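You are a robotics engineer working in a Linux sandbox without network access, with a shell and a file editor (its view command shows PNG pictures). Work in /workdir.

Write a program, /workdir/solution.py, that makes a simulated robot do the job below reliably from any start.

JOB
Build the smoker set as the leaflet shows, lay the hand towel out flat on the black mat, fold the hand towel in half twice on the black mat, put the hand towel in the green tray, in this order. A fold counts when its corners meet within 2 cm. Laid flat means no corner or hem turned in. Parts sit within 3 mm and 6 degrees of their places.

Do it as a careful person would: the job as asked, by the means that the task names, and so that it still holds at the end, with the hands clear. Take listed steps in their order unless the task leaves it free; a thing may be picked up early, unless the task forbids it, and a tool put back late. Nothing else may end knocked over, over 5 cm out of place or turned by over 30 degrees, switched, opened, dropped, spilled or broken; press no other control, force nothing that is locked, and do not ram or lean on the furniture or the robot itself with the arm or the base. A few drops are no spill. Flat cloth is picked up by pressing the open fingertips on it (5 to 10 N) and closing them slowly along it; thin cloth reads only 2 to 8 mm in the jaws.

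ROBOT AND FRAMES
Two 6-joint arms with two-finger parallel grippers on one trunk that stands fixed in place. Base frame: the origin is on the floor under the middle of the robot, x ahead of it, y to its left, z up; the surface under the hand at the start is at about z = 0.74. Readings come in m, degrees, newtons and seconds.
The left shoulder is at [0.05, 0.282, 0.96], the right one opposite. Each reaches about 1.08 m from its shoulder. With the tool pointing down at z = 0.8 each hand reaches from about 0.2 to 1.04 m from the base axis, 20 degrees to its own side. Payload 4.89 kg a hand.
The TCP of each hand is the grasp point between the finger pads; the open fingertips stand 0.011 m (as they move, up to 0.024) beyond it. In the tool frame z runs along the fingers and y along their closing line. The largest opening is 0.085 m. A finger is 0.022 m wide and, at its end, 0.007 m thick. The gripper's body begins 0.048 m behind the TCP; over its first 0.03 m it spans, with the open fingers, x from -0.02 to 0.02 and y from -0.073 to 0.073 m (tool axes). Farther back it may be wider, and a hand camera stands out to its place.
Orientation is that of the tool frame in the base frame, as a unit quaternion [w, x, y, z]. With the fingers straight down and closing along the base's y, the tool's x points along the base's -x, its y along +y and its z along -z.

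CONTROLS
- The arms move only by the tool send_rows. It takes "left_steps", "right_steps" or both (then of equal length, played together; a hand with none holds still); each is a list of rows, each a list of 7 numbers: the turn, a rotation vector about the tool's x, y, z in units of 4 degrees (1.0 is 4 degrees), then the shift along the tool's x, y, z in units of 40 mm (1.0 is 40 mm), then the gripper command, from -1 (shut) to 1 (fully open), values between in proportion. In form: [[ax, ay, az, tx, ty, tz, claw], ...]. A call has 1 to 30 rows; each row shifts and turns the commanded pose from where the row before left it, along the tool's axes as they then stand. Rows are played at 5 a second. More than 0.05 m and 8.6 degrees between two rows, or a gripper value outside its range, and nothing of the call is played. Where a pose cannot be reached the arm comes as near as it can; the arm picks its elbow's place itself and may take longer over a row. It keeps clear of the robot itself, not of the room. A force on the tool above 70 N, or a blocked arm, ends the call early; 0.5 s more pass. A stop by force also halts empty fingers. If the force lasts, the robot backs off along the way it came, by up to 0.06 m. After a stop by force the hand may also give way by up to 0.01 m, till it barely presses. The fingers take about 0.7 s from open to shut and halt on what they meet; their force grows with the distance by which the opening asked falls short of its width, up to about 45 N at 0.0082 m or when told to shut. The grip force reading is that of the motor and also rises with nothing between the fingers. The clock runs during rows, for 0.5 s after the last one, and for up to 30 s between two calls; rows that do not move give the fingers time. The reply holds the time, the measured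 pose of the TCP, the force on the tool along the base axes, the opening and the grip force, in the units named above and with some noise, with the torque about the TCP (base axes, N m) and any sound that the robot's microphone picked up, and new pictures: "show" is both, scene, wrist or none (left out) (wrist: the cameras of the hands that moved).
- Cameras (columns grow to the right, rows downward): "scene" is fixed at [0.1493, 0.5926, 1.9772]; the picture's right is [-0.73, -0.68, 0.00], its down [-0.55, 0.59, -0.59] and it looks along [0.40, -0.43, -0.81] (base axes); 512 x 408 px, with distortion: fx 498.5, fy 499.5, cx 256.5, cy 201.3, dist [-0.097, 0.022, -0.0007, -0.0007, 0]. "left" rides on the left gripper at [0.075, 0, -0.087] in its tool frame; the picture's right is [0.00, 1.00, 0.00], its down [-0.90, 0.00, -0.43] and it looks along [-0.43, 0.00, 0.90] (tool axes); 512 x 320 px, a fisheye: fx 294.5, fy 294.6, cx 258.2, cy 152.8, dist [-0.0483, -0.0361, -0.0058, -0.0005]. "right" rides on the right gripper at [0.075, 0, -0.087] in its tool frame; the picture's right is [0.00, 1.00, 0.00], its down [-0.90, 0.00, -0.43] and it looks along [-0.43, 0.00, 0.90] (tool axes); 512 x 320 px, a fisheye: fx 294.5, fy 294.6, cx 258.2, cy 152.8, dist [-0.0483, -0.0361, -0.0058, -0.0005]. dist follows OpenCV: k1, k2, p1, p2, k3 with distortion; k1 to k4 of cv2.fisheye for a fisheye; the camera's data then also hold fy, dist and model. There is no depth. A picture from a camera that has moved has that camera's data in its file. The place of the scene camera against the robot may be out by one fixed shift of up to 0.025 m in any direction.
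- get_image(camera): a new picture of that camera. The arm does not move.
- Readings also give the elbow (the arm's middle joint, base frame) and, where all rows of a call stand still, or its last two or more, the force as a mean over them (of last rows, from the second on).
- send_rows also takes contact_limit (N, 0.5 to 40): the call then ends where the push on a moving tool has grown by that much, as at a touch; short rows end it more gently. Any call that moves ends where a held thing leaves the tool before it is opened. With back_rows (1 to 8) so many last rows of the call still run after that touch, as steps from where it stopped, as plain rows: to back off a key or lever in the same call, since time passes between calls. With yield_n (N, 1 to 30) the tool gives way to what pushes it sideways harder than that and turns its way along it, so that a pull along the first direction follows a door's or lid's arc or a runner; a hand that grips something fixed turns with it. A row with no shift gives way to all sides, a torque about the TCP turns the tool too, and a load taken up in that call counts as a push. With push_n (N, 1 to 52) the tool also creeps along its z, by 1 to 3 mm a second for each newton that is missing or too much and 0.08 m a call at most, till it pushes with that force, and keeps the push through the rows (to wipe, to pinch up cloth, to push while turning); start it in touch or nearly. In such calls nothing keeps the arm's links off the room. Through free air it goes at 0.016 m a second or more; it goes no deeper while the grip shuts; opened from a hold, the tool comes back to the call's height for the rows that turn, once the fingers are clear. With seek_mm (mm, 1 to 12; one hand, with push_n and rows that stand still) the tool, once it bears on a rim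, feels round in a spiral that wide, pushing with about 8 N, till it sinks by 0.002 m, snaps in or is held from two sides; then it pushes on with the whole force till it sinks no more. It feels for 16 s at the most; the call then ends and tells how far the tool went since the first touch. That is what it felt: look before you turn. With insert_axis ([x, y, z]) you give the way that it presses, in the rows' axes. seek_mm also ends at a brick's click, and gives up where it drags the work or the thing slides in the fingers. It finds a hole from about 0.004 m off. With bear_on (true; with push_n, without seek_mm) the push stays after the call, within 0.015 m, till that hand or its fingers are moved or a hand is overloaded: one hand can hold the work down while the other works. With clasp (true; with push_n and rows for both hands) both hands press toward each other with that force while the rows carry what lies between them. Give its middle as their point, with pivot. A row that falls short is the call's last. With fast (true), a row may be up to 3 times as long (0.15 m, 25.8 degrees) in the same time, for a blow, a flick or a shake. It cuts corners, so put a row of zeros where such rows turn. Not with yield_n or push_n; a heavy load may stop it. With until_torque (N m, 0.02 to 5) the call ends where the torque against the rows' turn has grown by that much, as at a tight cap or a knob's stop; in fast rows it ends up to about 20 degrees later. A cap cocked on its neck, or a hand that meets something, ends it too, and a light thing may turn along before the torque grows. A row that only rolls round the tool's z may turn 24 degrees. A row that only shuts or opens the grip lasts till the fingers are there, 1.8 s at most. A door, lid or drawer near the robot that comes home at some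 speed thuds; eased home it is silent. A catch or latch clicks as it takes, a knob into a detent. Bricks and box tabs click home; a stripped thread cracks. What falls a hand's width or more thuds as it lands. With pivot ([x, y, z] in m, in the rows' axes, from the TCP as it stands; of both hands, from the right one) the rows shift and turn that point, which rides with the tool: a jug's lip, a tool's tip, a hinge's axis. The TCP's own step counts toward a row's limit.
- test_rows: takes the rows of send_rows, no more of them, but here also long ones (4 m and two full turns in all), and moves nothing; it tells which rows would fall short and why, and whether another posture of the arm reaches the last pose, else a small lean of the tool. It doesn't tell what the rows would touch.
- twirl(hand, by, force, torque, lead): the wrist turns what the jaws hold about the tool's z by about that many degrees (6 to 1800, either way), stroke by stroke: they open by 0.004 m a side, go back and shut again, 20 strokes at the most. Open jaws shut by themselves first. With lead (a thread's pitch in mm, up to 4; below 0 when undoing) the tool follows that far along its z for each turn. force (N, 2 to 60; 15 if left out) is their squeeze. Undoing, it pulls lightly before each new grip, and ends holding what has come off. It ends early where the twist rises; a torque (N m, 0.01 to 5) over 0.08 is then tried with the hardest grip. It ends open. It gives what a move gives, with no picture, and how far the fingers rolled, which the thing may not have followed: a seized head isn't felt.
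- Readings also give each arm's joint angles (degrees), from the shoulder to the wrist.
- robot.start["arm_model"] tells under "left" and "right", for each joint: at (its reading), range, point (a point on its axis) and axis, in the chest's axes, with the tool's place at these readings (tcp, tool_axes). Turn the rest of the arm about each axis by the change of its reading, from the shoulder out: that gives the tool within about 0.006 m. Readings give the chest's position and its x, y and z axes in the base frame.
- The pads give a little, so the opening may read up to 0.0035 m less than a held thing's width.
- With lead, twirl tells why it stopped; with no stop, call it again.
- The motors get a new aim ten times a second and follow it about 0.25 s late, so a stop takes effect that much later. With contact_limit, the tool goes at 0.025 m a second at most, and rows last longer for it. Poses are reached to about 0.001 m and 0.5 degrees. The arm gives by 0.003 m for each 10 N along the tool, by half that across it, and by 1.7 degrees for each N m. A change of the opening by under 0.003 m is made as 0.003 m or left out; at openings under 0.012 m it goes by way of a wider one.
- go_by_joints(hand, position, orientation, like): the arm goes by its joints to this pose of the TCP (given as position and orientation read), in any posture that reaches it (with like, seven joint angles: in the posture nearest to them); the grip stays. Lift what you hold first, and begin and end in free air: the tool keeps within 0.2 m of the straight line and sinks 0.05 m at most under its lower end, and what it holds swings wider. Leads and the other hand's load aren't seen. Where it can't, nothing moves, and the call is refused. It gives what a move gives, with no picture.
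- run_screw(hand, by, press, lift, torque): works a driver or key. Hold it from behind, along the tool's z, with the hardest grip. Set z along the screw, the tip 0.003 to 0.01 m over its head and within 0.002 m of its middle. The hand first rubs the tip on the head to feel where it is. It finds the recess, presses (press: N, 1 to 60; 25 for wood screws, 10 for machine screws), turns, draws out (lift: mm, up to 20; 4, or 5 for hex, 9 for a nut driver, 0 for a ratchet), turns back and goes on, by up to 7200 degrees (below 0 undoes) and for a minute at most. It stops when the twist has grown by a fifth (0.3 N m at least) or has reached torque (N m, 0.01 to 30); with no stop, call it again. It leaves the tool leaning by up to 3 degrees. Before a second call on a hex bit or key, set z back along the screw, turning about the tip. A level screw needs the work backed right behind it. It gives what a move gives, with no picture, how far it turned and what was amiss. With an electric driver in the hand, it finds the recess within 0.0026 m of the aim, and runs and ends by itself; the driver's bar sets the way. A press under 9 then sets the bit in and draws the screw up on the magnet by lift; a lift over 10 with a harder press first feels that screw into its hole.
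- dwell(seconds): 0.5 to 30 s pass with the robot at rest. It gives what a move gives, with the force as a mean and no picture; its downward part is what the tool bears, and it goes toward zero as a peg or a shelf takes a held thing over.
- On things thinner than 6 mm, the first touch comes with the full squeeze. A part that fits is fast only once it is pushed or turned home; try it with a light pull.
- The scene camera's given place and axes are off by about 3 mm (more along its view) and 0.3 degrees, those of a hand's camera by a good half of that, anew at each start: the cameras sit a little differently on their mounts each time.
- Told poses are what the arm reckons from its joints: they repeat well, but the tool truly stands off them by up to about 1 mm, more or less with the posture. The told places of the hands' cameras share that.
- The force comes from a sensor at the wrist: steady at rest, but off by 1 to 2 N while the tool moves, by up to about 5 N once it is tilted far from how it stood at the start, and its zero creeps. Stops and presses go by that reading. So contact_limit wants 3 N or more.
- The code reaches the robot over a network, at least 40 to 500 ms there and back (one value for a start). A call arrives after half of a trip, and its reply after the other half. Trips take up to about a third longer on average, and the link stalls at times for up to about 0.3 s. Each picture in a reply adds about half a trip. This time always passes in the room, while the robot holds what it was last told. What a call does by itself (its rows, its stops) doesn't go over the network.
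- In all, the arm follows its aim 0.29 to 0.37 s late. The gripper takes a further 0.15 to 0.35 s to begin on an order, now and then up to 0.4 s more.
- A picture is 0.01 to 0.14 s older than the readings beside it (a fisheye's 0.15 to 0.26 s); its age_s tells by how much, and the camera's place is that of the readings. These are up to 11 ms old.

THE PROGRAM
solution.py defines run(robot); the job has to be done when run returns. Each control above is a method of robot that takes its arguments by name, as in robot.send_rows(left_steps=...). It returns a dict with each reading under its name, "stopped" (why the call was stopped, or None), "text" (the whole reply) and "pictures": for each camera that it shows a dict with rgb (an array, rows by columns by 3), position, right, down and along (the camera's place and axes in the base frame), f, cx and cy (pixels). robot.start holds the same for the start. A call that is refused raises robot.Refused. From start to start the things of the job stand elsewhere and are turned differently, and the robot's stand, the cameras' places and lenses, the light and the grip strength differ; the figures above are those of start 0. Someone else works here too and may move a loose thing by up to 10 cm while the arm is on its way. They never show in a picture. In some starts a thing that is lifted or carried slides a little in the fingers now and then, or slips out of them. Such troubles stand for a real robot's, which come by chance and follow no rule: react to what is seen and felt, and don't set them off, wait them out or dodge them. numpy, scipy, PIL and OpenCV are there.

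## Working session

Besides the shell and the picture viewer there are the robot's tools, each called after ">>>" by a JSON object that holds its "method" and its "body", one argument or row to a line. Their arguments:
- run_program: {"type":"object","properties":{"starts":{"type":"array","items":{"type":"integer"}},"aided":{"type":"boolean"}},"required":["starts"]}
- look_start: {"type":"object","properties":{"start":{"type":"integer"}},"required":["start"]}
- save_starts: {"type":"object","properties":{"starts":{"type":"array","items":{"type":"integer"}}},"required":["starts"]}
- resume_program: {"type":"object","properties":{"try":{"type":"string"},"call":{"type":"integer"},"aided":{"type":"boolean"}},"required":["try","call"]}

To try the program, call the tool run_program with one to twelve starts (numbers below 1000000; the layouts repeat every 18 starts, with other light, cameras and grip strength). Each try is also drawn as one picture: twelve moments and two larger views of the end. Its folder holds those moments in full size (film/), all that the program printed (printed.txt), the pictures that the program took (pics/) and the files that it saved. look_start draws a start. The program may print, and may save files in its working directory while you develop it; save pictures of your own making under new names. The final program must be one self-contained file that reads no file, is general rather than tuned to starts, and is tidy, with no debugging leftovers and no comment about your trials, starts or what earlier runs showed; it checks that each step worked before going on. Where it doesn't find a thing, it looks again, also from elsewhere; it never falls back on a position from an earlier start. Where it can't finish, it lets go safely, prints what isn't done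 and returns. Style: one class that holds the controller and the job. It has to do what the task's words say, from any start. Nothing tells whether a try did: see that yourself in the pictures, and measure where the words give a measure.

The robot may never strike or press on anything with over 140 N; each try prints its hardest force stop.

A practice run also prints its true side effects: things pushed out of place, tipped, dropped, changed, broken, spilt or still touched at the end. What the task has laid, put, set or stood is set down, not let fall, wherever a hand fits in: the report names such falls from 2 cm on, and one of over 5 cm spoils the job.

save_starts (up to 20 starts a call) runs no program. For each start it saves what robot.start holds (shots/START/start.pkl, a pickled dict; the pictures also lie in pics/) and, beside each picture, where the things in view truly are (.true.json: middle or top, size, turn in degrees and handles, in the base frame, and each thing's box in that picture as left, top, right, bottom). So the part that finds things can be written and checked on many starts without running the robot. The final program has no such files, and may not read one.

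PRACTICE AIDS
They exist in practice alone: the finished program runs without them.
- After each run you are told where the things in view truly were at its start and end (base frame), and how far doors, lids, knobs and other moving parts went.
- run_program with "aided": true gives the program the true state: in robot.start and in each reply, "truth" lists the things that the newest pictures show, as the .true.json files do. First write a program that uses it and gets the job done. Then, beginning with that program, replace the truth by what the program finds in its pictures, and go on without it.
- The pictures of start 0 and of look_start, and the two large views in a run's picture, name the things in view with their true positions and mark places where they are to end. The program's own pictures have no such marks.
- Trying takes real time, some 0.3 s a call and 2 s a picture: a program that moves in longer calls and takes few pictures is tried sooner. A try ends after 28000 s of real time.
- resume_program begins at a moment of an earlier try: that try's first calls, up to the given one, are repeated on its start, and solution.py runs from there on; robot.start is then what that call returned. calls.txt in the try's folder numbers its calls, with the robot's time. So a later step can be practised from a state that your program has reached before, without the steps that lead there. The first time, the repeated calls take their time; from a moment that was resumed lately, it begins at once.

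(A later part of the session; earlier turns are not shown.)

```bash
cd /workdir && cat src/00_head* src/10_motion*
```

```text
"""Builds the smoker set, then spreads the hand towel, folds it twice and puts it in the tray."""
import functools
import itertools

import cv2
import numpy as np
from scipy import ndimage
from scipy.optimize import least_squares
from scipy.spatial.transform import Rotation

STEPS = ("build the smoker set", "lay the hand towel out flat", "fold it in half twice", "put it folded in the green tray")
HANDS = ("left", "right")
SIDE = {"left": 1, "right": -1}
OTHER = {"left": "right", "right": "left"}
UP = np.array([0.0, 0.0, 1.0])
FINGERS_DOWN = np.diag([-1.0, 1.0, -1.0])
CAMERA_AT = np.array([0.075, 0.0, -0.087])
OPEN = 0.085
UPPER_ARM, FOREARM = 0.425, 0.392
FULL_STRETCH = 0.809
FULL_ROLL = 168
TABLE = 0.74

MAT = np.array([0.336, 0.356])
MAT_THICKNESS = 0.002
TRAY = np.array([0.195, 0.195])
TRAY_HEIGHT = 0.02
TRAY_WALL = 0.005
TRAY_FLOOR = 0.002
TOWEL = 0.277
FOLD_TOLERANCE = 0.02
CORNER_GRIP = 0.025
STAND_HEIGHT = 0.27
STAND_LEAN = 27
BOARD = np.array([0.236, 0.09])
BOARD_TOP = 0.015
RECESS_SPACING = 0.0811
STONE = 0.024
STONE_DROP = 0.0195
TIN_PLAIN_SIDE = 133

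# A bite on a hem: how far the inner fingertip stands on the cloth, how far the outer one stands off it, how much of
# the closing is left to the outer one, and by how many degrees the hand leans so that the outer one scrapes the mat.
LAY_BITE = (0.03, 0.006, 0.0, 0)
FOLD_BITE = (0.042, 0.007, 1.0, 5)
# How far apart the corners may be seen, try by try; the last tries settle for a worse fold and report it.
FOLD_LIMITS = (*np.linspace(0.018, 0.0195, 14), 0.023, 0.03)

# The parts in the leaflet's order. "rims" and "feet" are circles (radius, height) that show all round, and on the
# camera's side only. The fingertips go down to the height "tips", where the part is "width" across. A part's foot
# ends at the height "seat" over the foot of the thing that it goes "on". One that isn't round has a "period" of turn.
PARTS = {
    "coaster": dict(radius=0.0295, height=0.016, width=0.059, tips=0.0105, on="board", seat=0.008,
                    rims=((0.0293, 0.016), (0.0267, 0.016)), feet=((0.029, 0.0005),)),
    "glass": dict(radius=0.031, height=0.08, width=0.061, tips=0.055, on="coaster", seat=0.004,
                  rims=((0.0313, 0.08), (0.0285, 0.08)), feet=()),
    "stone": dict(radius=0.017, height=STONE, width=STONE, tips=0.0185, on="glass", seat=0.012, period=90),
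    "top": dict(radius=0.036, height=0.038, width=0.045, tips=0.022, on="glass", seat=0.072,
                rims=((0.0134, 0.037), (0.0223, 0.038), (0.036, 0.017)), feet=((0.0365, 0.0085),)),
    "basket": dict(radius=0.0165, height=0.023, width=0.032, tips=0.014, on="top", seat=0.026,
                   rims=((0.0168, 0.023), (0.0145, 0.023)), feet=((0.012, 0.0005),)),
    "lid": dict(radius=0.0225, height=0.034, width=0.044, tips=0.005, on="top", seat=0.038,
                rims=((0.022, 0.018), (0.009, 0.0315)), feet=((0.0225, 0.0005),)),
    "tin": dict(radius=0.022, height=0.047, width=0.043, tips=0.028, on="board", seat=0.008, period=360,
                rims=((0.0211, 0.047),), feet=((0.0204, 0.0005), (0.021, 0.038))),
    "dish": dict(radius=0.025, height=0.028, width=0.049, tips=0.016, on="board", seat=0.008,
                 rims=((0.0226, 0.0275), (0.0249, 0.027)), feet=((0.0206, 0.0005),)),
}
# The round parts, should one fall over: its outline as (radius, height) from the foot up, and the tilts at which it
# lies on a level top. Any of them may also stand, or lean on the board.
PROFILES = {
    "coaster": ((0.0293, 0), (0.0293, 0.016)),
    "glass": ((0.0245, 0), (0.0313, 0.08)),
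    "top": ((0.0275, 0), (0.0275, 0.008), (0.0365, 0.008), (0.0365, 0.018), (0.0223, 0.018), (0.0223, 0.038)),
    "basket": ((0.0115, 0), (0.0115, 0.0112), (0.0157, 0.0112), (0.0157, 0.023)),
    "lid": ((0.0225, 0), (0.0225, 0.02), (0.009, 0.02), (0.009, 0.034)),
    "tin": ((0.0205, 0), (0.0213, 0.047)),
    "dish": ((0.0206, 0), (0.025, 0.028)),
}
RESTING_TILTS = {"coaster": (90, 180), "glass": (85, 180), "top": (42, 90, 125, 180), "basket": (46, 69, 90, 180),
                 "lid": (90, 134, 180), "tin": (89, 180), "dish": (81, 180)}
LEANING_TILTS = (16, 34)
SEARCH_ORDER = ("board", "glass", "top", "dish", "coaster", "tin", "basket", "lid", "stone")


def unit(vector):
    return np.asarray(vector, float) / (np.linalg.norm(vector, axis=-1, keepdims=True) + 1e-12)


def heading(degrees):
    return np.array([np.cos(np.radians(degrees)), np.sin(np.radians(degrees))])


def bearing(vector):
    return np.degrees(np.arctan2(vector[1], vector[0]))


def wrap(degrees, period=360.0):
    return (degrees + period / 2) % period - period / 2


def at(xy, z):
    """Points with the given plan positions and height."""
    xy = np.asarray(xy, float)[..., :2]
    return np.concatenate([xy, np.broadcast_to(np.asarray(z, float)[..., None], xy.shape[:-1] + (1,))], -1)


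def turn(axis, degrees):
    return Rotation.from_rotvec(unit(axis) * np.radians(degrees)).as_matrix()


def axes(yaw):
    """Rows: the plan directions ahead and to the left of a frame turned by yaw."""
    return np.array([heading(yaw), heading(yaw + 90)])


def downward(yaw=0.0, lean=0.0, toward=0.0):
    """Tool axes with the fingers down, turned by yaw, their tips leaning toward a bearing."""
    return turn(at(heading(toward - 90), 0), lean) @ turn(UP, yaw) @ FINGERS_DOWN


def tip_length(gap):
    """How far the fingertips stand beyond the TCP at an opening."""
    return np.sqrt(0.0575 ** 2 - (gap / 2 - 0.0055) ** 2) - 0.033


def project(picture, points):
    offset = np.asarray(points, float) - picture["position"]
    x, y, z = (offset @ np.asarray(picture[name]) for name in ("right", "down", "along"))
    k = picture["dist"]
    radius = np.hypot(x, y) + 1e-12
    angle = np.minimum(np.arctan2(radius, z), 1.25)
    if picture["model"] == "fisheye":
        a2 = angle ** 2
        scale = angle * (1 + a2 * (k[0] + a2 * (k[1] + a2 * (k[2] + a2 * k[3])))) / radius
    else:
        slope = np.tan(np.minimum(angle, 0.95))
        scale = slope * (1 + slope ** 2 * (k[0] + slope ** 2 * (k[1] + slope ** 2 * k[4]))) / radius
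    return np.stack([picture["f"] * x * scale + picture["cx"], picture["fy"] * y * scale + picture["cy"]], -1)


def sample(image, pixels):
    """Image values at pixel positions of any shape; zero outside the image."""
    flat = np.asarray(pixels, np.float32).reshape(-1, 2)
    count = len(flat)
    table = np.zeros((-(-count // 1024) * 1024, 2), np.float32)
    table[:count] = flat
    values = cv2.remap(image, table.reshape(-1, 1024, 2), None, cv2.INTER_LINEAR)
    return values.reshape((-1,) + image.shape[2:])[:count].reshape(pixels.shape[:-1] + image.shape[2:])


def plan_grid(centre, half, pitch, yaw=0.0):
    """Plan positions of a raster round a centre; its rows run ahead, its columns to the left."""
    ahead, left = (np.arange(-round(h / pitch), round(h / pitch) + 1) * pitch for h in np.broadcast_to(half, 2))
    return np.asarray(centre)[:2] + np.stack(np.meshgrid(ahead, left, indexing="ij"), -1) @ axes(yaw)


def within(points, centre, yaw, size, margin=0.0):
    """Whether plan points lie in a rectangle."""
    local = (np.asarray(points)[..., :2] - centre) @ axes(yaw).T
    return np.all(np.abs(local) <= np.asarray(size) / 2 + margin, -1)


def span_of(points):
    """The greatest distance between any two of some points."""
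    points = np.asarray(points)
    return np.linalg.norm(points[:, None] - points, axis=-1).max()


def disc(radius):
    size = 2 * int(round(radius)) + 1
    return cv2.getStructuringElement(cv2.MORPH_ELLIPSE, (size, size))


def rectangle_edges(size, z, count=14, part=0.9):
    """Edge samples along the sides of a level rectangle: each a point, a tangent and the side it shows to."""
    edges = np.zeros((4, count, 3, 3))
    for side, (axis, sign) in zip(edges, itertools.product((0, 1), (-1, 1))):
        side[:, 0, axis] = sign * size[axis] / 2
        side[:, 0, 1 - axis] = np.linspace(-part, part, count) * size[1 - axis] / 2
        side[:, 0, 2] = z
        side[:, 1, 1 - axis] = 1
    return edges.reshape(-1, 3, 3)


def circle_edges(radius, z, centre=(0.0, 0.0), foot=False, count=36):
    """Edge samples round a level circle; a foot shows only to its outside."""
    radial = heading(np.arange(count) * 360 / count).T
    return np.stack([at(radial * radius + centre, z), at(radial[:, ::-1] * [-1, 1], 0), at(radial * foot, 0)], 1)


def edges_of(name):
    """The edge samples of the board or a part, from the middle of its foot."""
    if name == "board":
        recesses = ((-RECESS_SPACING, 0.02225), (0.0, 0.0305), (RECESS_SPACING, 0.02225))
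        return np.concatenate([rectangle_edges(BOARD, BOARD_TOP)]
                              + [circle_edges(radius, BOARD_TOP, (along, 0)) for along, radius in recesses])
    if name == "stone":
        top, foot = (rectangle_edges((STONE - 0.0005,) * 2, z, 9, 0.75) for z in (STONE - 0.0005, 0.0005))
        foot[:, 2, :2] = np.sign(foot[:, 0, :2]) * (1 - foot[:, 1, :2])
        return np.concatenate([top, foot])
    return np.concatenate([circle_edges(*rim) for rim in PARTS[name]["rims"]]
                          + [circle_edges(*foot, foot=True) for foot in PARTS[name]["feet"]])


def radius_at(name, heights):
    radii, levels = np.transpose(PROFILES[name])
    return np.interp(heights, levels, radii, left=0, right=0)


def outline_from(name, eye):
    """The edge samples that a round part shows to an eye; both are in the part's own frame."""
    edges = [circle_edges(radius, z, count=int(1000 * radius)) for radius, z in PROFILES[name]]
    heights = np.arange(0.002, PARTS[name]["height"], 0.006)
    for swing in np.array([-1, 1]) * np.degrees(np.arccos(min(1, PARTS[name]["radius"] / np.hypot(*eye[:2])))):
        side = at(np.outer(radius_at(name, heights), heading(bearing(eye) + swing)), heights)
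        edges.append(np.stack([side, UP + 0 * side, 0 * side], 1))
    edges = np.concatenate(edges)
    rays = edges[:, 0] + unit(eye - edges[:, 0]) * np.arange(0.002, 0.04, 0.002)[:, None, None]
    return edges[np.all(np.linalg.norm(rays[..., :2], axis=-1) > radius_at(name, rays[..., 2]) - 0.0005, 0)]


def resting_foot(name, ground, axis):
    """Where the middle of a round part's foot is when the part rests over a point with its axis that way."""
    lift = max(radius * np.hypot(*axis[:2]) - z * axis[2] for radius, z in PROFILES[name])
    return ground + at(-axis * PARTS[name]["height"] / 2, lift)


def height_of(name):
    return {"tray": TRAY_HEIGHT, "board": BOARD_TOP}.get(name) or PARTS[name]["height"]


def finger_points(gap):
    """Points on the outside of the fingers, in the tool frame."""
    tip = tip_length(gap)
    levels = [(tip, 0.011, gap / 2), (tip, 0.011, gap / 2 + 0.007), (tip - 0.015, 0.011, gap / 2 + 0.009),
              (tip - 0.03, 0.012, gap / 2 + 0.018), (tip - 0.045, 0.016, gap / 2 + 0.031),
              (-0.05, 0.02, gap / 2 + 0.032)]
    return np.array([(sx * x, sy * y, z) for z, x, y in levels for sx in (-1, 0, 1) for sy in (-1, 1)])


def hand_points(gap):
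    """Points on the outside of a hand and its camera, in the tool frame."""
    knuckles = list(itertools.product((-0.02, 0.02), (-0.073, -0.035, 0, 0.035, 0.073), (-0.05, -0.08)))
    body = [circle_edges(radius, z, count=24)[:, 0] for radius, z in ((0.054, -0.08), (0.054, -0.14), (0.054, -0.2), (0.06, -0.26))]
    camera = CAMERA_AT + list(itertools.product((-0.022, 0.022), (-0.022, 0, 0.022), (-0.022, 0.022)))
    return np.concatenate([finger_points(gap), knuckles, *body, camera])


class Job:
    """Controls the two arms and does the whole job."""

    def __init__(self, robot):
        self.robot = robot
        self.state = robot.start
        self.gap = {hand: OPEN for hand in HANDS}
        self.mount = {hand: np.zeros(3) for hand in HANDS}
        self.wood_tint = {}
        self.table = TABLE
        self.mat = self.mat_yaw = None
        self.table_near = self.table_left = None
        self.places = {}
        self.seated = []
        self.load = np.zeros((0, 3))
        self.stands = None
        self.landings = [[np.array([-0.008, 0.005])], [np.zeros(2)]]
        self.left_to_do = STEPS
        self.random = np.random.default_rng(0)

    # ------------------------------------------------------------------ moving

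    def pose(self, hand):
        w, x, y, z = self.state[hand + "_orientation"]
        return np.array(self.state[hand + "_position"]), Rotation.from_quat([x, y, z, w]).as_matrix()

    def opening(self, hand):
        return self.state[hand + "_finger_gap"]

    @staticmethod
    def shoulder(hand):
        return np.array([0.06, 0.42 * SIDE[hand], 0.96])

    def wrist(self, hand, position, frame):
        """The three wrist joints, from the tool's side on, and the level direction across the arm's plane."""
        last = position - 0.242 * frame[:, 2]
        out = last - self.shoulder(hand)
        swing = bearing(out) + SIDE[hand] * np.degrees(np.arcsin(min(1, 0.133 / np.hypot(*out[:2]))))
        across = at(heading(swing + 90), 0)
        middle = last - 0.1 * unit(np.cross(frame[:, 2], across))
        return last, middle, middle + 0.133 * SIDE[hand] * across, across

    def posture(self, hand, position, frame):
        """For a pose of the tool, how far upper arm and forearm must stretch, and the last joint's angle."""
        *_, first, across = self.wrist(hand, position, frame)
        return np.linalg.norm(first - self.shoulder(hand)), bearing((across @ frame[:, 1], -across @ frame[:, 0]))

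    def arm_balls(self, hand, position, frame, *_):
        """Balls (x, y, z, radius) that cover an arm and its hand."""
        last, middle, first, across = self.wrist(hand, position, frame)
        shoulder, inward = self.shoulder(hand), -0.138 * SIDE[hand] * across
        stretch, line = np.linalg.norm(first - shoulder), unit(first - shoulder)
        along = min(UPPER_ARM, (UPPER_ARM ** 2 - FOREARM ** 2 + stretch ** 2) / (2 * stretch))
        elbow = shoulder + along * line + np.sqrt(UPPER_ARM ** 2 - along ** 2) * np.cross(line, across)
        tool = position + np.array([(0, 0, 0), (0, 0, -0.08), (0, 0.05, -0.05), (0, -0.05, -0.05), CAMERA_AT]) @ frame.T
        links = ((shoulder + inward, elbow + inward, 0.066), (elbow + inward, elbow, 0.06), (elbow, first, 0.045),
                 (first - inward / 7, middle, 0.045), (middle, last, 0.045), (last - 0.02 * frame[:, 2], tool[1], 0.05),
                 (tool[2], tool[3], 0.025), (tool[0], tool[1], 0.02), (tool[4], tool[1], 0.03))
        return np.concatenate([np.linspace([*start, radius], [*end, radius], 9) for start, end, radius in links])

    def arms_apart(self, poses):
        """The least distance between the arms, with the hands at {hand: (position, axes)} or where they are."""
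        left, right = (self.arm_balls(hand, *(poses.get(hand) or self.pose(hand))) for hand in HANDS)
        return (np.linalg.norm(left[:, None, :3] - right[:, :3], axis=-1) - left[:, None, 3] - right[:, 3]).min()

    def room_along(self, ways):
        return min(self.arms_apart(dict(zip(ways, poses))) for poses in zip(*ways.values()))

    def reaches(self, hand, position, frame, *_):
        """Whether the arm gets to a pose with some bend left in its elbow and some turn in its wrist."""
        stretch, roll = self.posture(hand, position, frame)
        return stretch < FULL_STRETCH and abs(roll) < FULL_ROLL

    def within_reach(self, hand, point, frame, beyond=0.0):
        """The pose with a point so far along the fingers, leaned outward and rolled back as little as the arm needs."""
        outward = at(heading(bearing(point - self.shoulder(hand)) - 90), 0)
        for lean in range(0, 62, 2):
            leaned = turn(outward, lean) @ frame
            position = point - beyond * leaned[:, 2]
            stretch, roll = self.posture(hand, position, leaned)
            if stretch < FULL_STRETCH:
                break
        return position, leaned @ turn(UP, roll - np.clip(roll, -FULL_ROLL, FULL_ROLL))

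    def turning(self, hand, start, goal):
        """The tilt and the roll from one pose to another; the roll goes the way round that the wrist's range allows."""
        relative = start[1].T @ goal[1]
        tilt = Rotation.align_vectors([relative[:, 2]], [UP])[0]
        roll = bearing(tilt.inv().apply(relative[:, 0]))
        expected = self.posture(hand, *start[:2])[1] - self.posture(hand, *goal[:2])[1]
        return tilt.as_rotvec(), expected + wrap(roll - expected)

    def waypoints(self, legs, step, starts=None):
        """One (position, axes, gap) a row for each hand that the legs name."""
        hands = [hand for hand in HANDS if any(hand in leg for leg in legs)]
        now = {hand: (*(starts[hand] if starts else self.pose(hand)), self.gap[hand]) for hand in hands}
        ways = {hand: [] for hand in hands}
        for leg in legs:
            goal, turns, count = {}, {}, leg.get("rows", 1)
            for hand, old in now.items():
                asked = (*leg.get(hand, ()), None, None, None)
                goal[hand] = tuple(o if a is None else a for o, a in zip(old, asked))
                tilt, roll = turns[hand] = self.turning(hand, old, goal[hand])
                count = max(count, np.linalg.norm(goal[hand][0] - old[0]) / leg.get("step", step),
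                            np.hypot(np.degrees(np.linalg.norm(tilt)), roll) / 8)
            count = int(np.ceil(count - 1e-6))
            for hand, old in now.items():
                tilt, roll = turns[hand]
                for part in np.arange(1, count + 1) / count:
                    ways[hand].append((old[0] + (goal[hand][0] - old[0]) * part,
                                       old[1] @ Rotation.from_rotvec(tilt * part).as_matrix() @ turn(UP, roll * part),
                                       old[2] + (goal[hand][2] - old[2]) * part))
            now = goal
        return ways

    @staticmethod
    def rows(start, way):
        rows = []
        for (position, frame, *_), (ahead, turned, gap) in zip([start] + way, way):
            spin = np.degrees(Rotation.from_matrix(frame.T @ turned).as_rotvec()) / 4
            shift = frame.T @ (ahead - position) / 0.04
            rows.append([float(v) for v in (*spin, *shift, np.clip(2 * gap / OPEN - 1, -1, 1))])
        return rows

    def move(self, *legs, step=0.04, **options):
        """Plays legs, each {hand: (position, axes, gap)} with None for 'as it is'. True if the hands got there."""
        ways = self.waypoints(legs, step)
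        if self.room_along(ways) < min(0.025, self.arms_apart({}) - 0.002):
            return False
        rows = {hand: self.rows(self.pose(hand), way) for hand, way in ways.items()}
        count = len(next(iter(ways.values())))
        for first in range(0, count, 30):
            steps = {hand + "_steps": rows[hand][first:first + 30] for hand in ways}
            self.state = self.robot.send_rows(**steps, **options)
            aims = {hand: way[:first + 30][-1] for hand, way in ways.items()}
            self.gap.update({hand: aim[2] for hand, aim in aims.items()})
            if self.state["stopped"] or any(np.linalg.norm(aim[0] - self.pose(hand)[0]) > 0.025 for hand, aim in aims.items()):
                return False
        return True

    def travel(self, goals, height=0.24, step=0.04, rests=1):
        """Takes hands to {hand: (position, axes, gap)}: up, across at the least clear level over a height, and down."""
        for level in self.table + np.arange(height, 0.38, 0.015):
            rise, cross = {}, {}
            for hand, (position, frame, *gap) in goals.items():
                start, held = self.pose(hand)
                rise[hand] = self.within_reach(hand, at(start, max(start[2], level)), held)
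                cross[hand] = (*self.within_reach(hand, at(position, max(position[2], level)), frame), *gap)
            ways = self.waypoints([cross], 0.02, rise).values()
            if all(self.hand_clearance(*pose) > 0.012 for way in ways for pose in way):
                break
        return self.move(rise, cross, goals, {"rows": rests}, step=step)

    @staticmethod
    def yaw_of(frame):
        """The turn of a downward tool about the vertical."""
        upright = Rotation.align_vectors([-UP], [frame[:, 2]])[0].as_matrix() @ frame
        return bearing(-upright[:, 0])

    def rest(self, *hands):
        """Parks hands high at their own sides, out of the other's way."""
        goals = {hand: (np.array([0.5, SIDE[hand] * max(0.42, SIDE[hand] * self.mat[1] + 0.4), self.table + 0.3]),
                        downward(), OPEN) for hand in hands}
        goals = {hand: goal for hand, goal in goals.items() if np.linalg.norm(goal[0] - self.pose(hand)[0]) > 0.02}
        if goals and not self.travel(goals):
            for hand in [*goals, *goals]:
                self.travel({hand: goals[hand]})

    def approach(self, goals, height, rests=1):
        """Travels with empty hands; if that fails, goes again by way of the parking places."""
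        if self.travel(goals, height, rests=rests):
            return True
        self.rest(*HANDS)
        return self.travel(goals, height, rests=rests)
```

```bash
cd /workdir && cat src/20_vision*
```

```text
    # ------------------------------------------------------------------ seeing

    def develop(self, camera, raw):
        """Adds to a picture what the finders need: colours, gradients and the pixels clear of the fingers."""
        picture = {**raw, **{k: np.array(raw[k], float) for k in ("position", "right", "down", "along")}}
        picture["camera"] = camera
        colour = cv2.GaussianBlur(np.asarray(raw["rgb"]).astype(np.float32), (0, 0), 0.7)
        clear = np.zeros(colour.shape[:2], np.uint8)
        clear[3:-3, 3:-3] = 1
        if camera in HANDS:
            position, frame = picture["tool"] = self.pose(camera)
            picture["position"] += frame @ self.mount[camera]
            gap = self.opening(camera)
            inside = [(0.011, gap / 2, tip_length(gap) - 0.038), (0.02, 0.3 * gap + 0.003, -0.055)]
            finger = np.concatenate([finger_points(gap)[1::2], inside])
            for side in (-1, 1):
                pixels = project(picture, position + finger * [1, side, 1] @ frame.T)
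                cv2.fillConvexPoly(clear, cv2.convexHull(pixels.astype(np.int32)), 0)
            clear = cv2.erode(clear, disc(4))
            clear[3:7, 7:-7] = clear[7, 7:-7]
        picture["colour"] = colour
        picture["clear"] = clear.astype(np.float32)
        level = np.log(colour + 12)
        picture["slopes"] = [cv2.Sobel(level, cv2.CV_32F, dx, 1 - dx, scale=1 / 8) for dx in (1, 0)]
        return picture

    def snap(self, camera):
        return self.develop(camera, self.robot.get_image(camera=camera)["pictures"][camera])

    def view_pose(self, hand, target, distance, yaw=0.0, slant=16.5, tilt=0.0):
        """A pose from which the hand's camera sees a point, its sight slanted that far from the fingers' way."""
        sight = turn([0, 1, 0], -slant) @ UP
        outward = at(heading(bearing(target - self.shoulder(hand)) - 90), 0)
        for lean in range(0, 62, 2):
            frame = turn(outward, lean) @ downward(yaw, tilt, yaw)
            position = target - frame @ (sight * distance + CAMERA_AT)
            if self.posture(hand, position, frame)[0] < FULL_STRETCH:
                break
        return position, frame, OPEN

    def look(self, views, height=0.24):
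        """Takes hands to their viewing poses and returns their pictures."""
        self.approach(views, height, 2)
        return [self.snap(hand) for hand in views]

    def close_look(self, target, yaw=0.0, distance=0.17, slant=16.5, hand="right", tilt=0.0):
        """A hand's picture of a point, from as near and from as near that yaw as there is room."""
        options = itertools.product((0, 0.03, 0.06, 0.1, 0.15, 0.2), (0, 30, -30, 60, -60, 90, -90))
        for farther, swing in sorted(options, key=lambda option: option[0] + abs(option[1]) / 600):
            pose = self.view_pose(hand, target, distance + farther, yaw + swing, slant, tilt)
            if self.reaches(hand, *pose) and self.hand_clearance(*pose) > 0.015:
                break
        return self.look({hand: pose}, 0.125)[0]

    @staticmethod
    def rectify(picture, grid, z):
        """The colours of a level raster as a picture shows them, and where it shows them."""
        pixels = project(picture, at(grid, z))
        return sample(picture["colour"], pixels), sample(picture["clear"], pixels) > 0.99

    @staticmethod
    def tints(colour):
        """Brightness, red against blue, and green against both, as logarithms."""
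        red, green, blue = np.moveaxis(np.log(colour + 4), -1, 0)
        return green, red - blue, 2 * green - red - blue

    @staticmethod
    def edge_strength(picture, edges):
        """For edge samples, how well an edge of the picture runs along each, and whether it is in view."""
        points, tangents, sides = np.moveaxis(edges, -2, 0)
        pixels = project(picture, points)
        along = unit(project(picture, points + 0.001 * tangents) - pixels)
        dx, dy = (sample(slope, pixels) for slope in picture["slopes"])
        across = np.linalg.norm(dx * along[..., 1:] - dy * along[..., :1], axis=-1)
        astray = np.linalg.norm(dx * along[..., :1] + dy * along[..., 1:], axis=-1)
        sight = unit(picture["position"] - points)
        seen = (sample(picture["clear"], pixels) > 0.99) & ((sight * sides).sum(-1) >= 0.12 * sides.any(-1))
        return (across - astray) / (across + astray + 0.08) * seen, seen

    def edge_score(self, pictures, edges, places, frames):
        """How well edge samples fit the pictures when they are put at each place with each set of axes."""
        placed = edges @ np.swapaxes(frames, -1, -2)[..., None, :, :] + places[..., None, None, :] * [[1], [0], [0]]
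        results = [self.edge_strength(picture, placed) for picture in pictures]
        seen = sum(result[1].sum(-1) for result in results)
        return sum(result[0].sum(-1) for result in results) / np.maximum(seen, 0.5 * len(edges))

    def outline_score(self, pictures, edges, poses):
        """The edge score of a level thing at each (x, y, z, yaw)."""
        frames = Rotation.from_rotvec(np.radians(poses[:, 3:]) * UP).as_matrix()
        return self.edge_score(pictures, edges, poses[:, :3], frames)

    def fit_outline(self, pictures, edges, pose, steps, rounds=3, span=3):
        return self.climb(lambda poses: self.outline_score(pictures, edges, poses), pose, steps, rounds, span)

    @staticmethod
    def edge_field(pictures, grid, z):
        """The edges that the pictures agree on in a level raster, as complex numbers of twice their direction."""
        field, weight = 0, 0
        for picture in pictures:
            pixels = project(picture, at(grid, z))
            ahead, left = np.gradient(np.log(sample(picture["colour"], pixels) + 12), axis=(0, 1))
            doubled = ((ahead + 1j * left) ** 2).sum(-1)
            size = np.sqrt(np.abs(doubled)) + 1e-6
            seen = cv2.erode(sample(picture["clear"], pixels), disc(1)) > 0.99
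            field, weight = field + seen * doubled / size / (size + 0.08), weight + seen
        return field / np.maximum(weight, 1.5)

    def likely_poses(self, fields, grid, edges, yaws, count):
        """The (x, y, z, yaw) at which a level outline best matches edge fields, given by height."""
        pitch = np.linalg.norm(grid[1, 0] - grid[0, 0])
        edges = edges[~edges[:, 2].any(-1)]
        reach = int(np.linalg.norm(edges[:, 0, :2], axis=1).max() / pitch) + 2
        matches = np.zeros((len(yaws),) + grid.shape[:2], np.float32)
        for match, yaw in zip(matches, yaws):
            for z in np.unique(edges[:, 0, 2]):
                level = edges[edges[:, 0, 2] == z][:, :2, :2] @ axes(yaw)
                cells = tuple((level[:, 0] / pitch).round().astype(int).T + reach)
                kernel = np.zeros((2 * reach + 1,) * 2, complex)
                np.add.at(kernel, cells, -(level[:, 1] @ [1, 1j]) ** 2)
                for part in (np.real, np.imag):
                    match += cv2.filter2D(part(fields(z)).astype(np.float32), -1, part(kernel).astype(np.float32),
                                          borderType=cv2.BORDER_CONSTANT)
        best = matches.max(0)
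        peaks = np.argwhere(best == ndimage.maximum_filter(best, 9))
        peaks = peaks[np.argsort(-best[tuple(peaks.T)])[:count]]
        return [np.array([*grid[a, b], self.table, yaws[matches[:, a, b].argmax()]]) for a, b in peaks]

    @staticmethod
    def climb(score, start, steps, rounds, span=3):
        """Maximises a score on ever finer rasters round a start. Returns the place and its score."""
        best = np.array(start, float)
        offsets = np.array(list(itertools.product(*[range(-span, span + 1) if s else [0] for s in steps])))
        for count in range(rounds):
            tried = best + offsets * np.asarray(steps) / 2 ** count
            values = score(tried)
            best = tried[np.argmax(values)]
        return best, values.max()

    def on_mat(self, ahead, left):
        return self.mat + np.array([ahead, left]) @ axes(self.mat_yaw)

    def in_mat_frame(self, points):
        return (np.asarray(points)[..., :2] - self.mat) @ axes(self.mat_yaw).T

    def find_mat(self, pictures):
        """Finds the dark mat on the lighter table. Returns its (x, y, z, yaw), or None."""
        grid = plan_grid([0.75, 0.1], (0.55, 1.1), 0.01)
        darkness, weight = np.zeros((2,) + grid.shape[:2], np.float32)
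        for picture in pictures:
            colour, seen = self.rectify(picture, grid, self.table)
            light = self.tints(colour)[0]
            if seen.sum() > 200:
                trust = 1.0 if picture["camera"] in HANDS else 0.4
                darkness += trust * seen * np.clip((np.percentile(light[seen], 75) - light - 0.5) * 4, -1, 1)
                weight += trust * seen
        darkness /= np.maximum(weight, 1)
        patch = plan_grid([0, 0], 0.3, 0.01)
        found = []
        for yaw in range(-40, 41, 5):
            inside = within(patch, 0, yaw, MAT, -0.005)
            border = within(patch, 0, yaw, MAT, 0.03) & ~within(patch, 0, yaw, MAT, 0.005)
            kernel = (inside / inside.sum() - border / border.sum()).astype(np.float32)
            match = cv2.filter2D(darkness, -1, kernel, borderType=cv2.BORDER_CONSTANT)
            found.append((match.max(), *grid[np.unravel_index(match.argmax(), match.shape)], yaw))
        match, x, y, yaw = max(found)
        if match < 0.7:
            return None
        close = [picture for picture in pictures if picture["camera"] in HANDS]
        edges = rectangle_edges(MAT, MAT_THICKNESS)
        return self.fit_outline(close, edges, (x, y, self.table, yaw), (0.003, 0.003, 0, 1), 3, 5)[0]

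    def find_tray(self, pictures):
        """Finds the green tray. Returns its (x, y, z, yaw), or None."""
        grid = plan_grid(self.mat, (0.5, 0.8), 0.005)
        green, weight = np.zeros((2,) + grid.shape[:2], np.float32)
        for picture in pictures:
            colour, seen = self.rectify(picture, grid, self.table + TRAY_HEIGHT / 2)
            green += seen * np.where(self.tints(colour)[2] > 0.55, 1, -1)
            weight += seen
        green /= np.maximum(weight, 1)
        patch = plan_grid([0, 0], 0.17, 0.005)
        found = []
        for yaw in range(-45, 45, 5):
            inside = within(patch, 0, yaw, TRAY)
            border = within(patch, 0, yaw, TRAY, 0.02) & ~inside
            rim = inside & ~within(patch, 0, yaw, TRAY, -0.015)
            kernel = (0.5 * inside / inside.sum() + 0.5 * rim / rim.sum() - border / border.sum()).astype(np.float32)
            match = cv2.filter2D(green, -1, kernel, borderType=cv2.BORDER_CONSTANT)
            found.append((match.max(), *grid[np.unravel_index(match.argmax(), match.shape)], yaw))
        match, x, y, yaw = max(found)
        if match < 0.6:
            return None
        edges = rectangle_edges(TRAY - 0.002, TRAY_HEIGHT, part=0.8)
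        return self.fit_outline(pictures, edges, (x, y, self.table, yaw), (0.002, 0.002, 0, 1), 2)[0]

    def on_table(self, points, margin=0.0):
        local = self.in_mat_frame(points)
        return (local[..., 0] > self.table_near + margin) & (local[..., 1] < self.table_left - margin)

    def find_table_edges(self, pictures):
        """The table's near edge and left end in the mat's frame: where it turns dark beyond the mat."""
        edges = []
        for axis, sign, span, across in ((0, -1, (0.176, 0.4), (-0.17, 0.17)), (1, 1, (0.25, 0.8), (-0.17, 0.3))):
            out = sign * np.arange(*span, 0.002)
            local = np.stack(np.meshgrid(out, np.linspace(*across, 40), indexing="ij"), -1)
            grid = self.mat + (local[..., ::-1] if axis else local) @ axes(self.mat_yaw)
            drops = []
            for picture in pictures:
                colour, seen = self.rectify(picture, grid, self.table)
                red = np.log(colour[..., 0] + 4)
                drops.append(np.ma.array(red[:-4] - red[4:], mask=~(seen[:-4] & seen[4:])))
            drops = np.ma.concatenate(drops, 1)
            drop = np.ma.median(drops, 1).filled(0) * (drops.count(1) > 10)
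            edges.append(out[drop.argmax() + 2] if drop.max() > 0.25 else out[-1])
        self.table_near, self.table_left = edges

    def pale_things(self, pictures, grid, z):
        """Where all pictures that show a point of a level raster see cloth or card, and how many show it."""
        pale, shown = np.ones(grid.shape[:2], bool), np.zeros(grid.shape[:2], int)
        top = plan_grid(self.mat, (0.3, 0.7), 0.005, self.mat_yaw)
        top = top[self.on_table(top, 0.005) & ~within(top, self.mat, self.mat_yaw, MAT, 0.005)]
        over_mat = within(grid, self.mat, self.mat_yaw, MAT, -0.005)
        for picture in pictures:
            colour, seen = self.rectify(picture, top, self.table)
            light, warmth, green = self.tints(colour[seen])
            tint = self.wood_tint.get(picture["camera"], 0.5)
            wood = (warmth > tint - 0.2) & (np.abs(green) < 0.25)
            if wood.sum() > 60:
                level, tint = np.median(light[wood]), np.median(warmth[wood])
                self.wood_tint.setdefault(picture["camera"], tint)
            else:
                level = np.percentile(self.tints(picture["colour"])[0], 90) - 0.35
            colour, seen = self.rectify(picture, grid, z)
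            light, warmth, green = self.tints(colour)
            white = (warmth > tint - 0.65) & (warmth < tint - 0.17) & (light > level - 0.45) & (np.abs(green) < 0.3)
            pale &= np.where(over_mat, light > level - 0.2, white) | ~seen
            shown += seen
        for name in self.places.keys() - {"tray"}:
            pale &= self.beside(grid, name) > 0.006
        return pale & (shown > 0), shown

    def find_stands(self, pictures):
        """For each strip of the table, how far ahead the foot of a standing card is (in the mat's frame)."""
        grid = plan_grid(self.on_mat(0.25, -0.2), (0.25, 0.8), 0.004, self.mat_yaw)
        local = self.in_mat_frame(grid)
        pale = self.pale_things(pictures, grid, self.table)[0] & self.on_table(grid, 0.01)
        pale = cv2.morphologyEx(pale.astype(np.uint8), cv2.MORPH_OPEN, disc(1))
        labels, count = ndimage.label(cv2.morphologyEx(pale, cv2.MORPH_CLOSE, disc(3)))
        feet = np.full(grid.shape[1], 9.0)
        for label in range(1, count + 1):
            card = labels == label
            if card.sum() * 0.004 ** 2 > 0.006 and local[card][:, 0].max() > 0.25:
                feet = np.minimum(feet, np.where(card, local[..., 0], 9.0).min(0))
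        feet = ndimage.maximum_filter1d(ndimage.minimum_filter1d(feet, 21), 21)
        self.stands = local[0, :, 1], feet

    def behind_stands(self, points, wider=1):
        """How far plan points lie beyond the foot of a standing card, taken as some strips wider at either end."""
        local = self.in_mat_frame(points)
        strips, feet = self.stands
        feet = (ndimage.minimum_filter1d if wider > 0 else ndimage.maximum_filter1d)(feet, 2 * abs(wider) + 1)
        return local[..., 0] - feet[np.clip(np.searchsorted(strips, local[..., 1]), 0, len(feet) - 1)]

    def clearance(self, points, skip=()):
        """The least distance of some points from the standing cards, the tray, the board and the parts."""
        gaps = [np.ones(1)]
        if self.stands is not None:
            height, (cosine, sine) = points[:, 2] - self.table, heading(STAND_LEAN)
            for wider, aside in ((-3, -1.0), (0, -0.001), (4, 0.008)):
                before = sine * height - cosine * self.behind_stands(points, wider)
                gaps.append(np.maximum(np.maximum(before, height - STAND_HEIGHT), aside))
        for name, place in self.places.items():
            if name not in skip:
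                aside = self.beside(points, name)
                if name == "tray":
                    aside = np.maximum(aside, -aside - TRAY_WALL)
                gaps.append(np.maximum(aside, points[:, 2] - place[2] - height_of(name)))
        return min(gap.min() for gap in gaps)

    def beside(self, points, name):
        """How far plan points lie outside the tray, the board or a part."""
        place = self.places[name]
        local = (np.asarray(points)[..., :2] - place[:2]) @ axes(place[3]).T
        if name in PARTS:
            return np.linalg.norm(local, axis=-1) - PARTS[name]["radius"]
        return (np.abs(local) - (TRAY if name == "tray" else BOARD) / 2).max(-1)

    def hand_clearance(self, position, frame, gap, skip=()):
        return self.clearance(position + np.concatenate([hand_points(gap), self.load]) @ frame.T, skip)

    def survey(self):
        """Finds the mat, the table's edges, the standing cards, the tray, the board and the parts."""
        pictures = [self.develop(camera, raw) for camera, raw in self.state["pictures"].items()]
        mat = self.find_mat(pictures)
        for shift in (0.0, 0.25, -0.25):
            if mat is None:
                targets = {hand: at([0.68, shift + 0.25 * SIDE[hand]], self.table) for hand in HANDS}
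                pictures += self.look({hand: self.view_pose(hand, targets[hand], 0.5) for hand in HANDS})
                mat = self.find_mat(pictures)
        if mat is None:
            raise RuntimeError("the black mat was not found")
        self.mat, self.mat_yaw = mat[:2], mat[3]
        pictures = [picture for picture in pictures if picture["camera"] in HANDS]
        stops = (((-0.1, 0.14), (-0.09, -0.27)), ((-0.06, 0.36), (-0.09, -0.5)),
                 ((0.15, 0.34), (0.11, -0.5)), ((0.12, 0.14), (0.11, -0.27)))
        for spots in stops:
            pictures += self.look({hand: self.view_pose(hand, at(self.on_mat(*spot), self.table), distance)
                                   for hand, spot, distance in zip(HANDS, spots, (0.43, 0.38))})
        self.find_table_edges(pictures)
        left, right = ([picture for picture in pictures if picture["camera"] == hand] for hand in HANDS)
        self.find_things(right, ["board"])
        self.find_stands(pictures)
        self.find_things(right, PARTS)
        tray = self.find_tray(left)
        if tray is not None:
            self.places["tray"] = tray
```

```bash
cd /workdir && sed -n 1,250p src/30_parts*
```

```text
    # ------------------------------------------------------------------ finding the board and the parts

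    def ground(self, name, place):
        """The height of a loose thing's middle: on the board, on the table, on the mat, or half on each."""
        if name in PARTS and "board" in self.places and self.beside(place, "board") < 0:
            return self.top_of("board")[2]
        inside = -(np.abs(self.in_mat_frame(place)) - MAT / 2).max()
        reach = BOARD[0] / 2 if name == "board" else 0.7 * PARTS[name]["radius"]
        if inside < -reach:
            return self.table
        return self.table + MAT_THICKNESS * min(1.0, reach / max(reach - inside, 1e-6))

    def top_of(self, name):
        return self.places[name][:3] + height_of(name) * UP

    def board_overlap(self):
        """The way along the board that leads off the mat, and how far the board must go that way to be clear of it."""
        board = self.places["board"]
        away = heading(self.mat_yaw - 90 + wrap(board[3] - self.mat_yaw + 90, 180))
        outline = board[:2] + rectangle_edges(BOARD, 0, part=1)[:, 0, :2] @ axes(board[3])
        return away, next(shift for shift in np.arange(0, 0.8, 0.002)
                          if not within(outline + shift * away, self.mat, self.mat_yaw, MAT).any())

    def seat_of(self, name):
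        """Where a part's foot belongs, as (x, y, z, yaw); the tin goes to the robot's right, the dish to its left."""
        board = self.places["board"]
        along = {"tin": 1, "dish": -1}.get(name, 0) * RECESS_SPACING
        yaw = wrap(board[3] + 90, 180) - 90
        under = board if PARTS[name]["on"] == "board" else self.seat_of(PARTS[name]["on"])
        return np.array([*(board[:2] + along * heading(yaw)), under[2] + PARTS[name]["seat"], yaw])

    def follow_board(self):
        """Takes the parts that are in their seats to be there, wherever the board now is."""
        for name in self.seated:
            self.places[name] = self.seat_of(name)

    def least_score(self, name):
        """The edge score that shows a thing to be there; the board's recesses show less once they are filled."""
        return 0.19 if name == "board" and self.seated else 0.3

    def find_things(self, pictures, names):
        """Searches the table for the board or loose parts, the most distinct first, and notes those it finds."""
        grid = plan_grid(self.on_mat(0.06, -0.33), (0.3, 0.47), 0.0015)
        fields = functools.lru_cache(None)(lambda z: self.edge_field(pictures, grid, self.table + z))
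        for name in [*names, *(self.seated if "board" in names else ())]:
            self.places.pop(name, None)
        for base, name in itertools.product((0, BOARD_TOP), SEARCH_ORDER):
            if name not in names or name in self.places or (base and "board" not in self.places):
                continue
            edges, period = edges_of(name), {"board": 180, "stone": 90}.get(name, 0)
            yaws = np.arange(0, period, 3.0 if name == "board" else 10.0) if period else [0.0]
            poses = [pose + [0, 0, base, 0]
                     for pose in self.likely_poses(lambda z: fields(round(z + base, 4)), grid, edges, yaws, 16)]
            fits = [self.fit_outline(pictures, edges, pose, (0.001, 0.001, 0, 1.5 * bool(period)), 3, 2) for pose in poses
                    if self.on_table(pose) and abs(self.ground(name, pose) - pose[2]) < 0.005
                    and self.clearance(pose[None, :3], ["board"] if base else []) > 0.008]
            pose, score = max(fits, key=lambda fit: fit[1], default=(None, 0))
            if score > self.least_score(name) + 0.03:
                self.places[name] = np.array([*pose[:2], self.ground(name, pose), pose[3]])
                if name == "board":
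                    self.follow_board()

    def search(self, names):
        """Looks over the parts' side of the table for things that aren't where they were. Returns the pictures."""
        taken = []
        for near, far in ((-0.09, 0.11), (-0.02, 0.18)):
            spots = ((near, -0.04), (near, -0.27), (near, -0.5), (far, -0.5), (far, -0.27), (far - 0.06, -0.06))
            pictures = [self.look({"right": self.view_pose("right", at(self.on_mat(*spot), self.table), 0.36)})[0]
                        for spot in spots]
            self.find_things(pictures, names)
            taken += pictures
            if all(name in self.places for name in names):
                break
        return taken

    def visible_edges(self, name, pictures):
        """The edge samples of a thing that no part hides from any of the cameras."""
        edges, place = edges_of(name), self.places[name]
        points = place[:3] + edges[:, 0] @ turn(UP, place[3]).T
        hidden = np.zeros(len(edges), bool)
        for picture, other in itertools.product(pictures, PARTS.keys() & self.places.keys() - {name}):
            if (name, other) != ("stone", "glass"):
                rays = points + (picture["position"] - points) * np.linspace(0.01, 0.8, 40)[:, None, None]
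                level = (rays[..., 2] > self.places[other][2]) & (rays[..., 2] < self.top_of(other)[2])
                hidden |= (level & (self.beside(rays, other) < 0) & (points[:, 2] < self.top_of(other)[2] - 0.003)).any(0)
        return edges[~hidden] if hidden.mean() < 0.8 else edges

    def measure(self, name, pictures, span=5):
        """Fits a thing closely round the place it is thought to have. True, and the place noted, if it is there."""
        steps = np.array((0.0012, 0.0012, 0, {"board": 0.6, "stone": 3}.get(name, 0)))
        fits = []
        for picture in pictures:
            edges = self.visible_edges(name, [picture])
            place = self.fit_outline([picture], edges, self.places[name], steps, 1, span)[0]
            fits.append(self.fit_outline([picture], edges, place, steps / 2, 3, 2))
        places = np.array([place for place, score in fits if score > self.least_score(name)])
        if not len(places) or np.ptp(places[:, :2], axis=0).max() > 0.006:
            return False
        self.places[name] = places.mean(0)
        return True

    def stands_level(self, name, pictures):
        """Whether pictures from two sides agree that a measured part is upright; the dark lid shows weaker edges."""
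        score = self.outline_score(pictures, self.visible_edges(name, pictures), self.places[name][None])[0]
        return name == "stone" or score > (0.29 if name == "lid" else 0.4)

    def look_round(self, name, yaw):
        """Pictures of a part from opposite sides, so that errors in the camera's place cancel."""
        first = self.close_look(self.top_of(name), wrap(yaw, 180) - 180 * np.sign(wrap(yaw, 180) + 1e-6))
        return [first, self.close_look(self.top_of(name), wrap(self.yaw_of(first["tool"][1]) + 180))]

    def calibrate(self):
        """Looks at the board with the wrist turned three ways and corrects the right camera's place on its hand."""
        frames, fits = [], []
        for yaw in (-60, 20, 100):
            picture = self.close_look(self.top_of("board"), yaw, 0.2)
            if not self.measure("board", [picture], 6):
                return False
            frames.append(picture["tool"][1])
            fits.append(self.fit_outline([picture], self.visible_edges("board", [picture]), self.places["board"],
                                         (5e-4, 5e-4, 1e-3, 0.2), 4, 2)[0])
        height = self.places["board"][2]
        system = np.concatenate([np.c_[np.eye(3)[:, :2], -frame] for frame in frames] + [0.05 * np.eye(5)[2:]])
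        values = np.concatenate([fit[:3] - height * UP for fit in fits] + [np.zeros(3)])
        solution = np.linalg.lstsq(system, values, rcond=None)[0]
        if np.abs(system @ solution - values).max() > 0.002:
            return False
        self.mount["right"] += solution[2:]
        self.places["board"] = np.array([*solution[:2], height, np.median([fit[3] for fit in fits])])
        self.follow_board()
        return True

    def locate_board(self):
        """Makes sure of the board's place, searching for it if need be."""
        for _ in range(4):
            if "board" in self.places and self.calibrate():
                return
            self.search(["board", *(name for name in PARTS if name not in self.seated)])
        raise RuntimeError("the slate board was not found")

    def read_tin(self):
        """Looks at the tin's side from all round and notes its turn; its plain red side is its back."""
        place = self.places["tin"]
        radial = heading(np.arange(360.0)).T
        side = at(np.broadcast_to(place[:2] + 0.0207 * radial, (5, 360, 2)), place[2] + np.linspace(0.018, 0.026, 5)[:, None])
        redness, weight = np.zeros((2, 360))
        for yaw in (-120, 0, 120):
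            picture = self.close_look(place[:3] + 0.022 * UP, yaw, 0.2, 42)
            pixels, sight = project(picture, side), picture["position"] - side
            rays = side + sight * np.linspace(0.1, 0.8, 15)[:, None, None, None]
            free = np.all([(self.beside(rays, name) > 0) | (rays[..., 2] > self.top_of(name)[2]) for name in self.seated], (0, 1))
            facing = np.clip((unit(sight)[..., :2] * radial).sum(-1) - 0.1, 0, 1) ** 2
            facing *= free & (sample(picture["clear"], pixels) > 0.99)
            colour = np.log(sample(picture["colour"], pixels) + 4)
            redness += (facing * np.clip((colour[..., 0] - colour[..., 1] - 0.62) / 0.3, -1, 1)).sum(0)
            weight += facing.sum(0)
        plain = ndimage.uniform_filter1d(redness / (weight + 0.02), TIN_PLAIN_SIDE, mode="wrap")
        place[3] = wrap(ndimage.gaussian_filter1d(plain, 3, mode="wrap").argmax() - 90.0)

    # ------------------------------------------------------------------ building the smoker set

    @staticmethod
    def grip_position(name, place, frame):
        """Where the TCP is when the fingers hold a part that stands at a place."""
        part = PARTS[name]
        tips = place[:3] + (part["tips"] + 0.011 * abs(frame[2, 0])) * UP
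        return tips - tip_length(part["width"]) * frame[:, 2]

    def grips_round(self, name, place, lean, gap, skip):
        """For every ten degrees round a part at a place, the tool's axes and the room that they leave."""
        frames = [downward(yaw, lean, yaw) for yaw in place[3] + np.arange(0, 360, 10)]
        rooms = np.full(len(frames), -1.0)
        for index, frame in enumerate(frames):
            position = self.grip_position(name, place, frame)
            if self.reaches("right", position, frame) and self.reaches("right", position + 0.02 * UP, frame):
                room = min(self.hand_clearance(position + rise * UP, frame, gap, skip) for rise in (0, 0.025, 0.05))
                rooms[index] = min(room, 0.02) - abs(self.posture("right", position, frame)[1]) / 100000
        return frames, rooms

    def plan_grip(self, name, goal):
        """The tool's axes for taking a part and for setting it down: with room, turning it right, leaning least."""
        width, ends = PARTS[name]["width"], (self.places[name], goal)
        tower = [] if name in ("tin", "dish") else self.seated
        skips = [[name, "board", *tower] if self.beside(end, "board") < 0 else [name] for end in ends]
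        tens = np.arange(0, 360, 10)
        unturned = np.abs(wrap(tens[:, None] - tens, PARTS[name].get("period", 10)))
        plans = []
        for lean in (0, 6, -6, 12, -12, 18, 24, 30):
            takes, take_rooms = self.grips_round(name, ends[0], lean, min(width + 0.018, OPEN), skips[0])
            leaves, leave_rooms = self.grips_round(name, ends[1], lean, width + 0.012, skips[1])
            if name == "stone":
                take_rooms[tens % 90 > 0] = -1
            room = np.minimum.outer(take_rooms, leave_rooms)
            worth = np.where(room > 0.003, 0.5, 0) + room + 0.1 * np.add.outer(take_rooms, leave_rooms) - unturned / 1000
            pair = np.unravel_index(worth.argmax(), worth.shape)
            plans.append((worth[pair], room[pair], takes[pair[0]], leaves[pair[1]]))
            if room[pair] > 0.003 and unturned[pair] == 0:
                break
        _, room, *frames = max(plans, key=lambda plan: plan[0])
        return frames if room > -0.004 else None

    def take(self, name, frame):
        """Grips a part. Returns its foot and axes in the tool frame, or None."""
        part, place = PARTS[name], self.places[name]
        position, gap = self.grip_position(name, place, frame), min(part["width"] + 0.018, OPEN)
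        above = position + (part["height"] - part["tips"] + 0.008) * UP
        if not self.travel({"right": (*self.within_reach("right", above, frame), gap)}, above[2] - self.table + 0.01, rests=2):
            return None
        there = self.measure(name, [self.snap("right")], 3) and np.linalg.norm(self.places[name][:2] - place[:2]) < 0.003
        self.places[name] = place
        if not there:
            return None
        if self.move({"right": (position, frame)}, step=0.005, contact_limit=5):
            self.move({"right": (position, frame, 0.0), "rows": 4}, {"rows": 4})
        if not self.holds(name):
            self.move({"right": (None, None, gap), "rows": 3}, {"rows": 4}, {"right": (above + 0.02 * UP,)}, step=0.015)
            return None
        position, frame = self.pose("right")
        del self.places[name]
        return frame.T @ (place[:3] - position) * [1, 0, 1], frame.T @ turn(UP, self.yaw_of(frame))

    def holds(self, name):
        return self.gap["right"] == 0 and abs(self.opening("right") - PARTS[name]["width"]) < 0.0045

    @staticmethod
    def holding(grip, point, yaw):
        """The right hand's pose with the foot of what it holds at a point."""
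        foot, upright = grip
        frame = turn(UP, yaw) @ upright.T
        return point[:3] - frame @ foot, frame

    def carry(self, name, grip, place, yaw):
        """Takes a held part to above a place, as low over all things as it may be if it slides in the fingers."""
        part, (foot, upright) = PARTS[name], grip
        headroom = max(0.012, part["height"] - part["tips"] + 0.004)
        rings = [circle_edges(part["radius"] * size, 0.008 - headroom, count=12)[:, 0] for size in (0.4, 1)]
        self.load = foot + np.concatenate(rings) @ upright.T
        start, held = self.pose("right")
        goal, frame = self.holding(grip, at(place, self.table + headroom), yaw)
        start = (at(start, goal[2]), held, 0.0)
        way = [start] + self.waypoints([{"right": (goal, frame)}], 0.015, {"right": start})["right"]
        rises = [next((rise for rise in np.arange(0, 0.25, 0.004)
                       if self.hand_clearance(position + rise * UP, frame, part["width"]) > 0.0079), 0.25)
                 for position, frame, _ in way]
        self.load = self.load[:0]
        levels = ndimage.maximum_filter1d(rises, 5)
        levels[0] = max(levels[0], self.pose("right")[0][2] + 0.012 - goal[2])
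        legs = [{"right": self.within_reach("right", position + level * UP, frame)} for (position, frame, _), level in zip(way, levels)]
        return (self.move({**legs[0], "step": 0.008}, {"rows": 1}, *legs[1:], {"rows": 2}, step=0.02)
```

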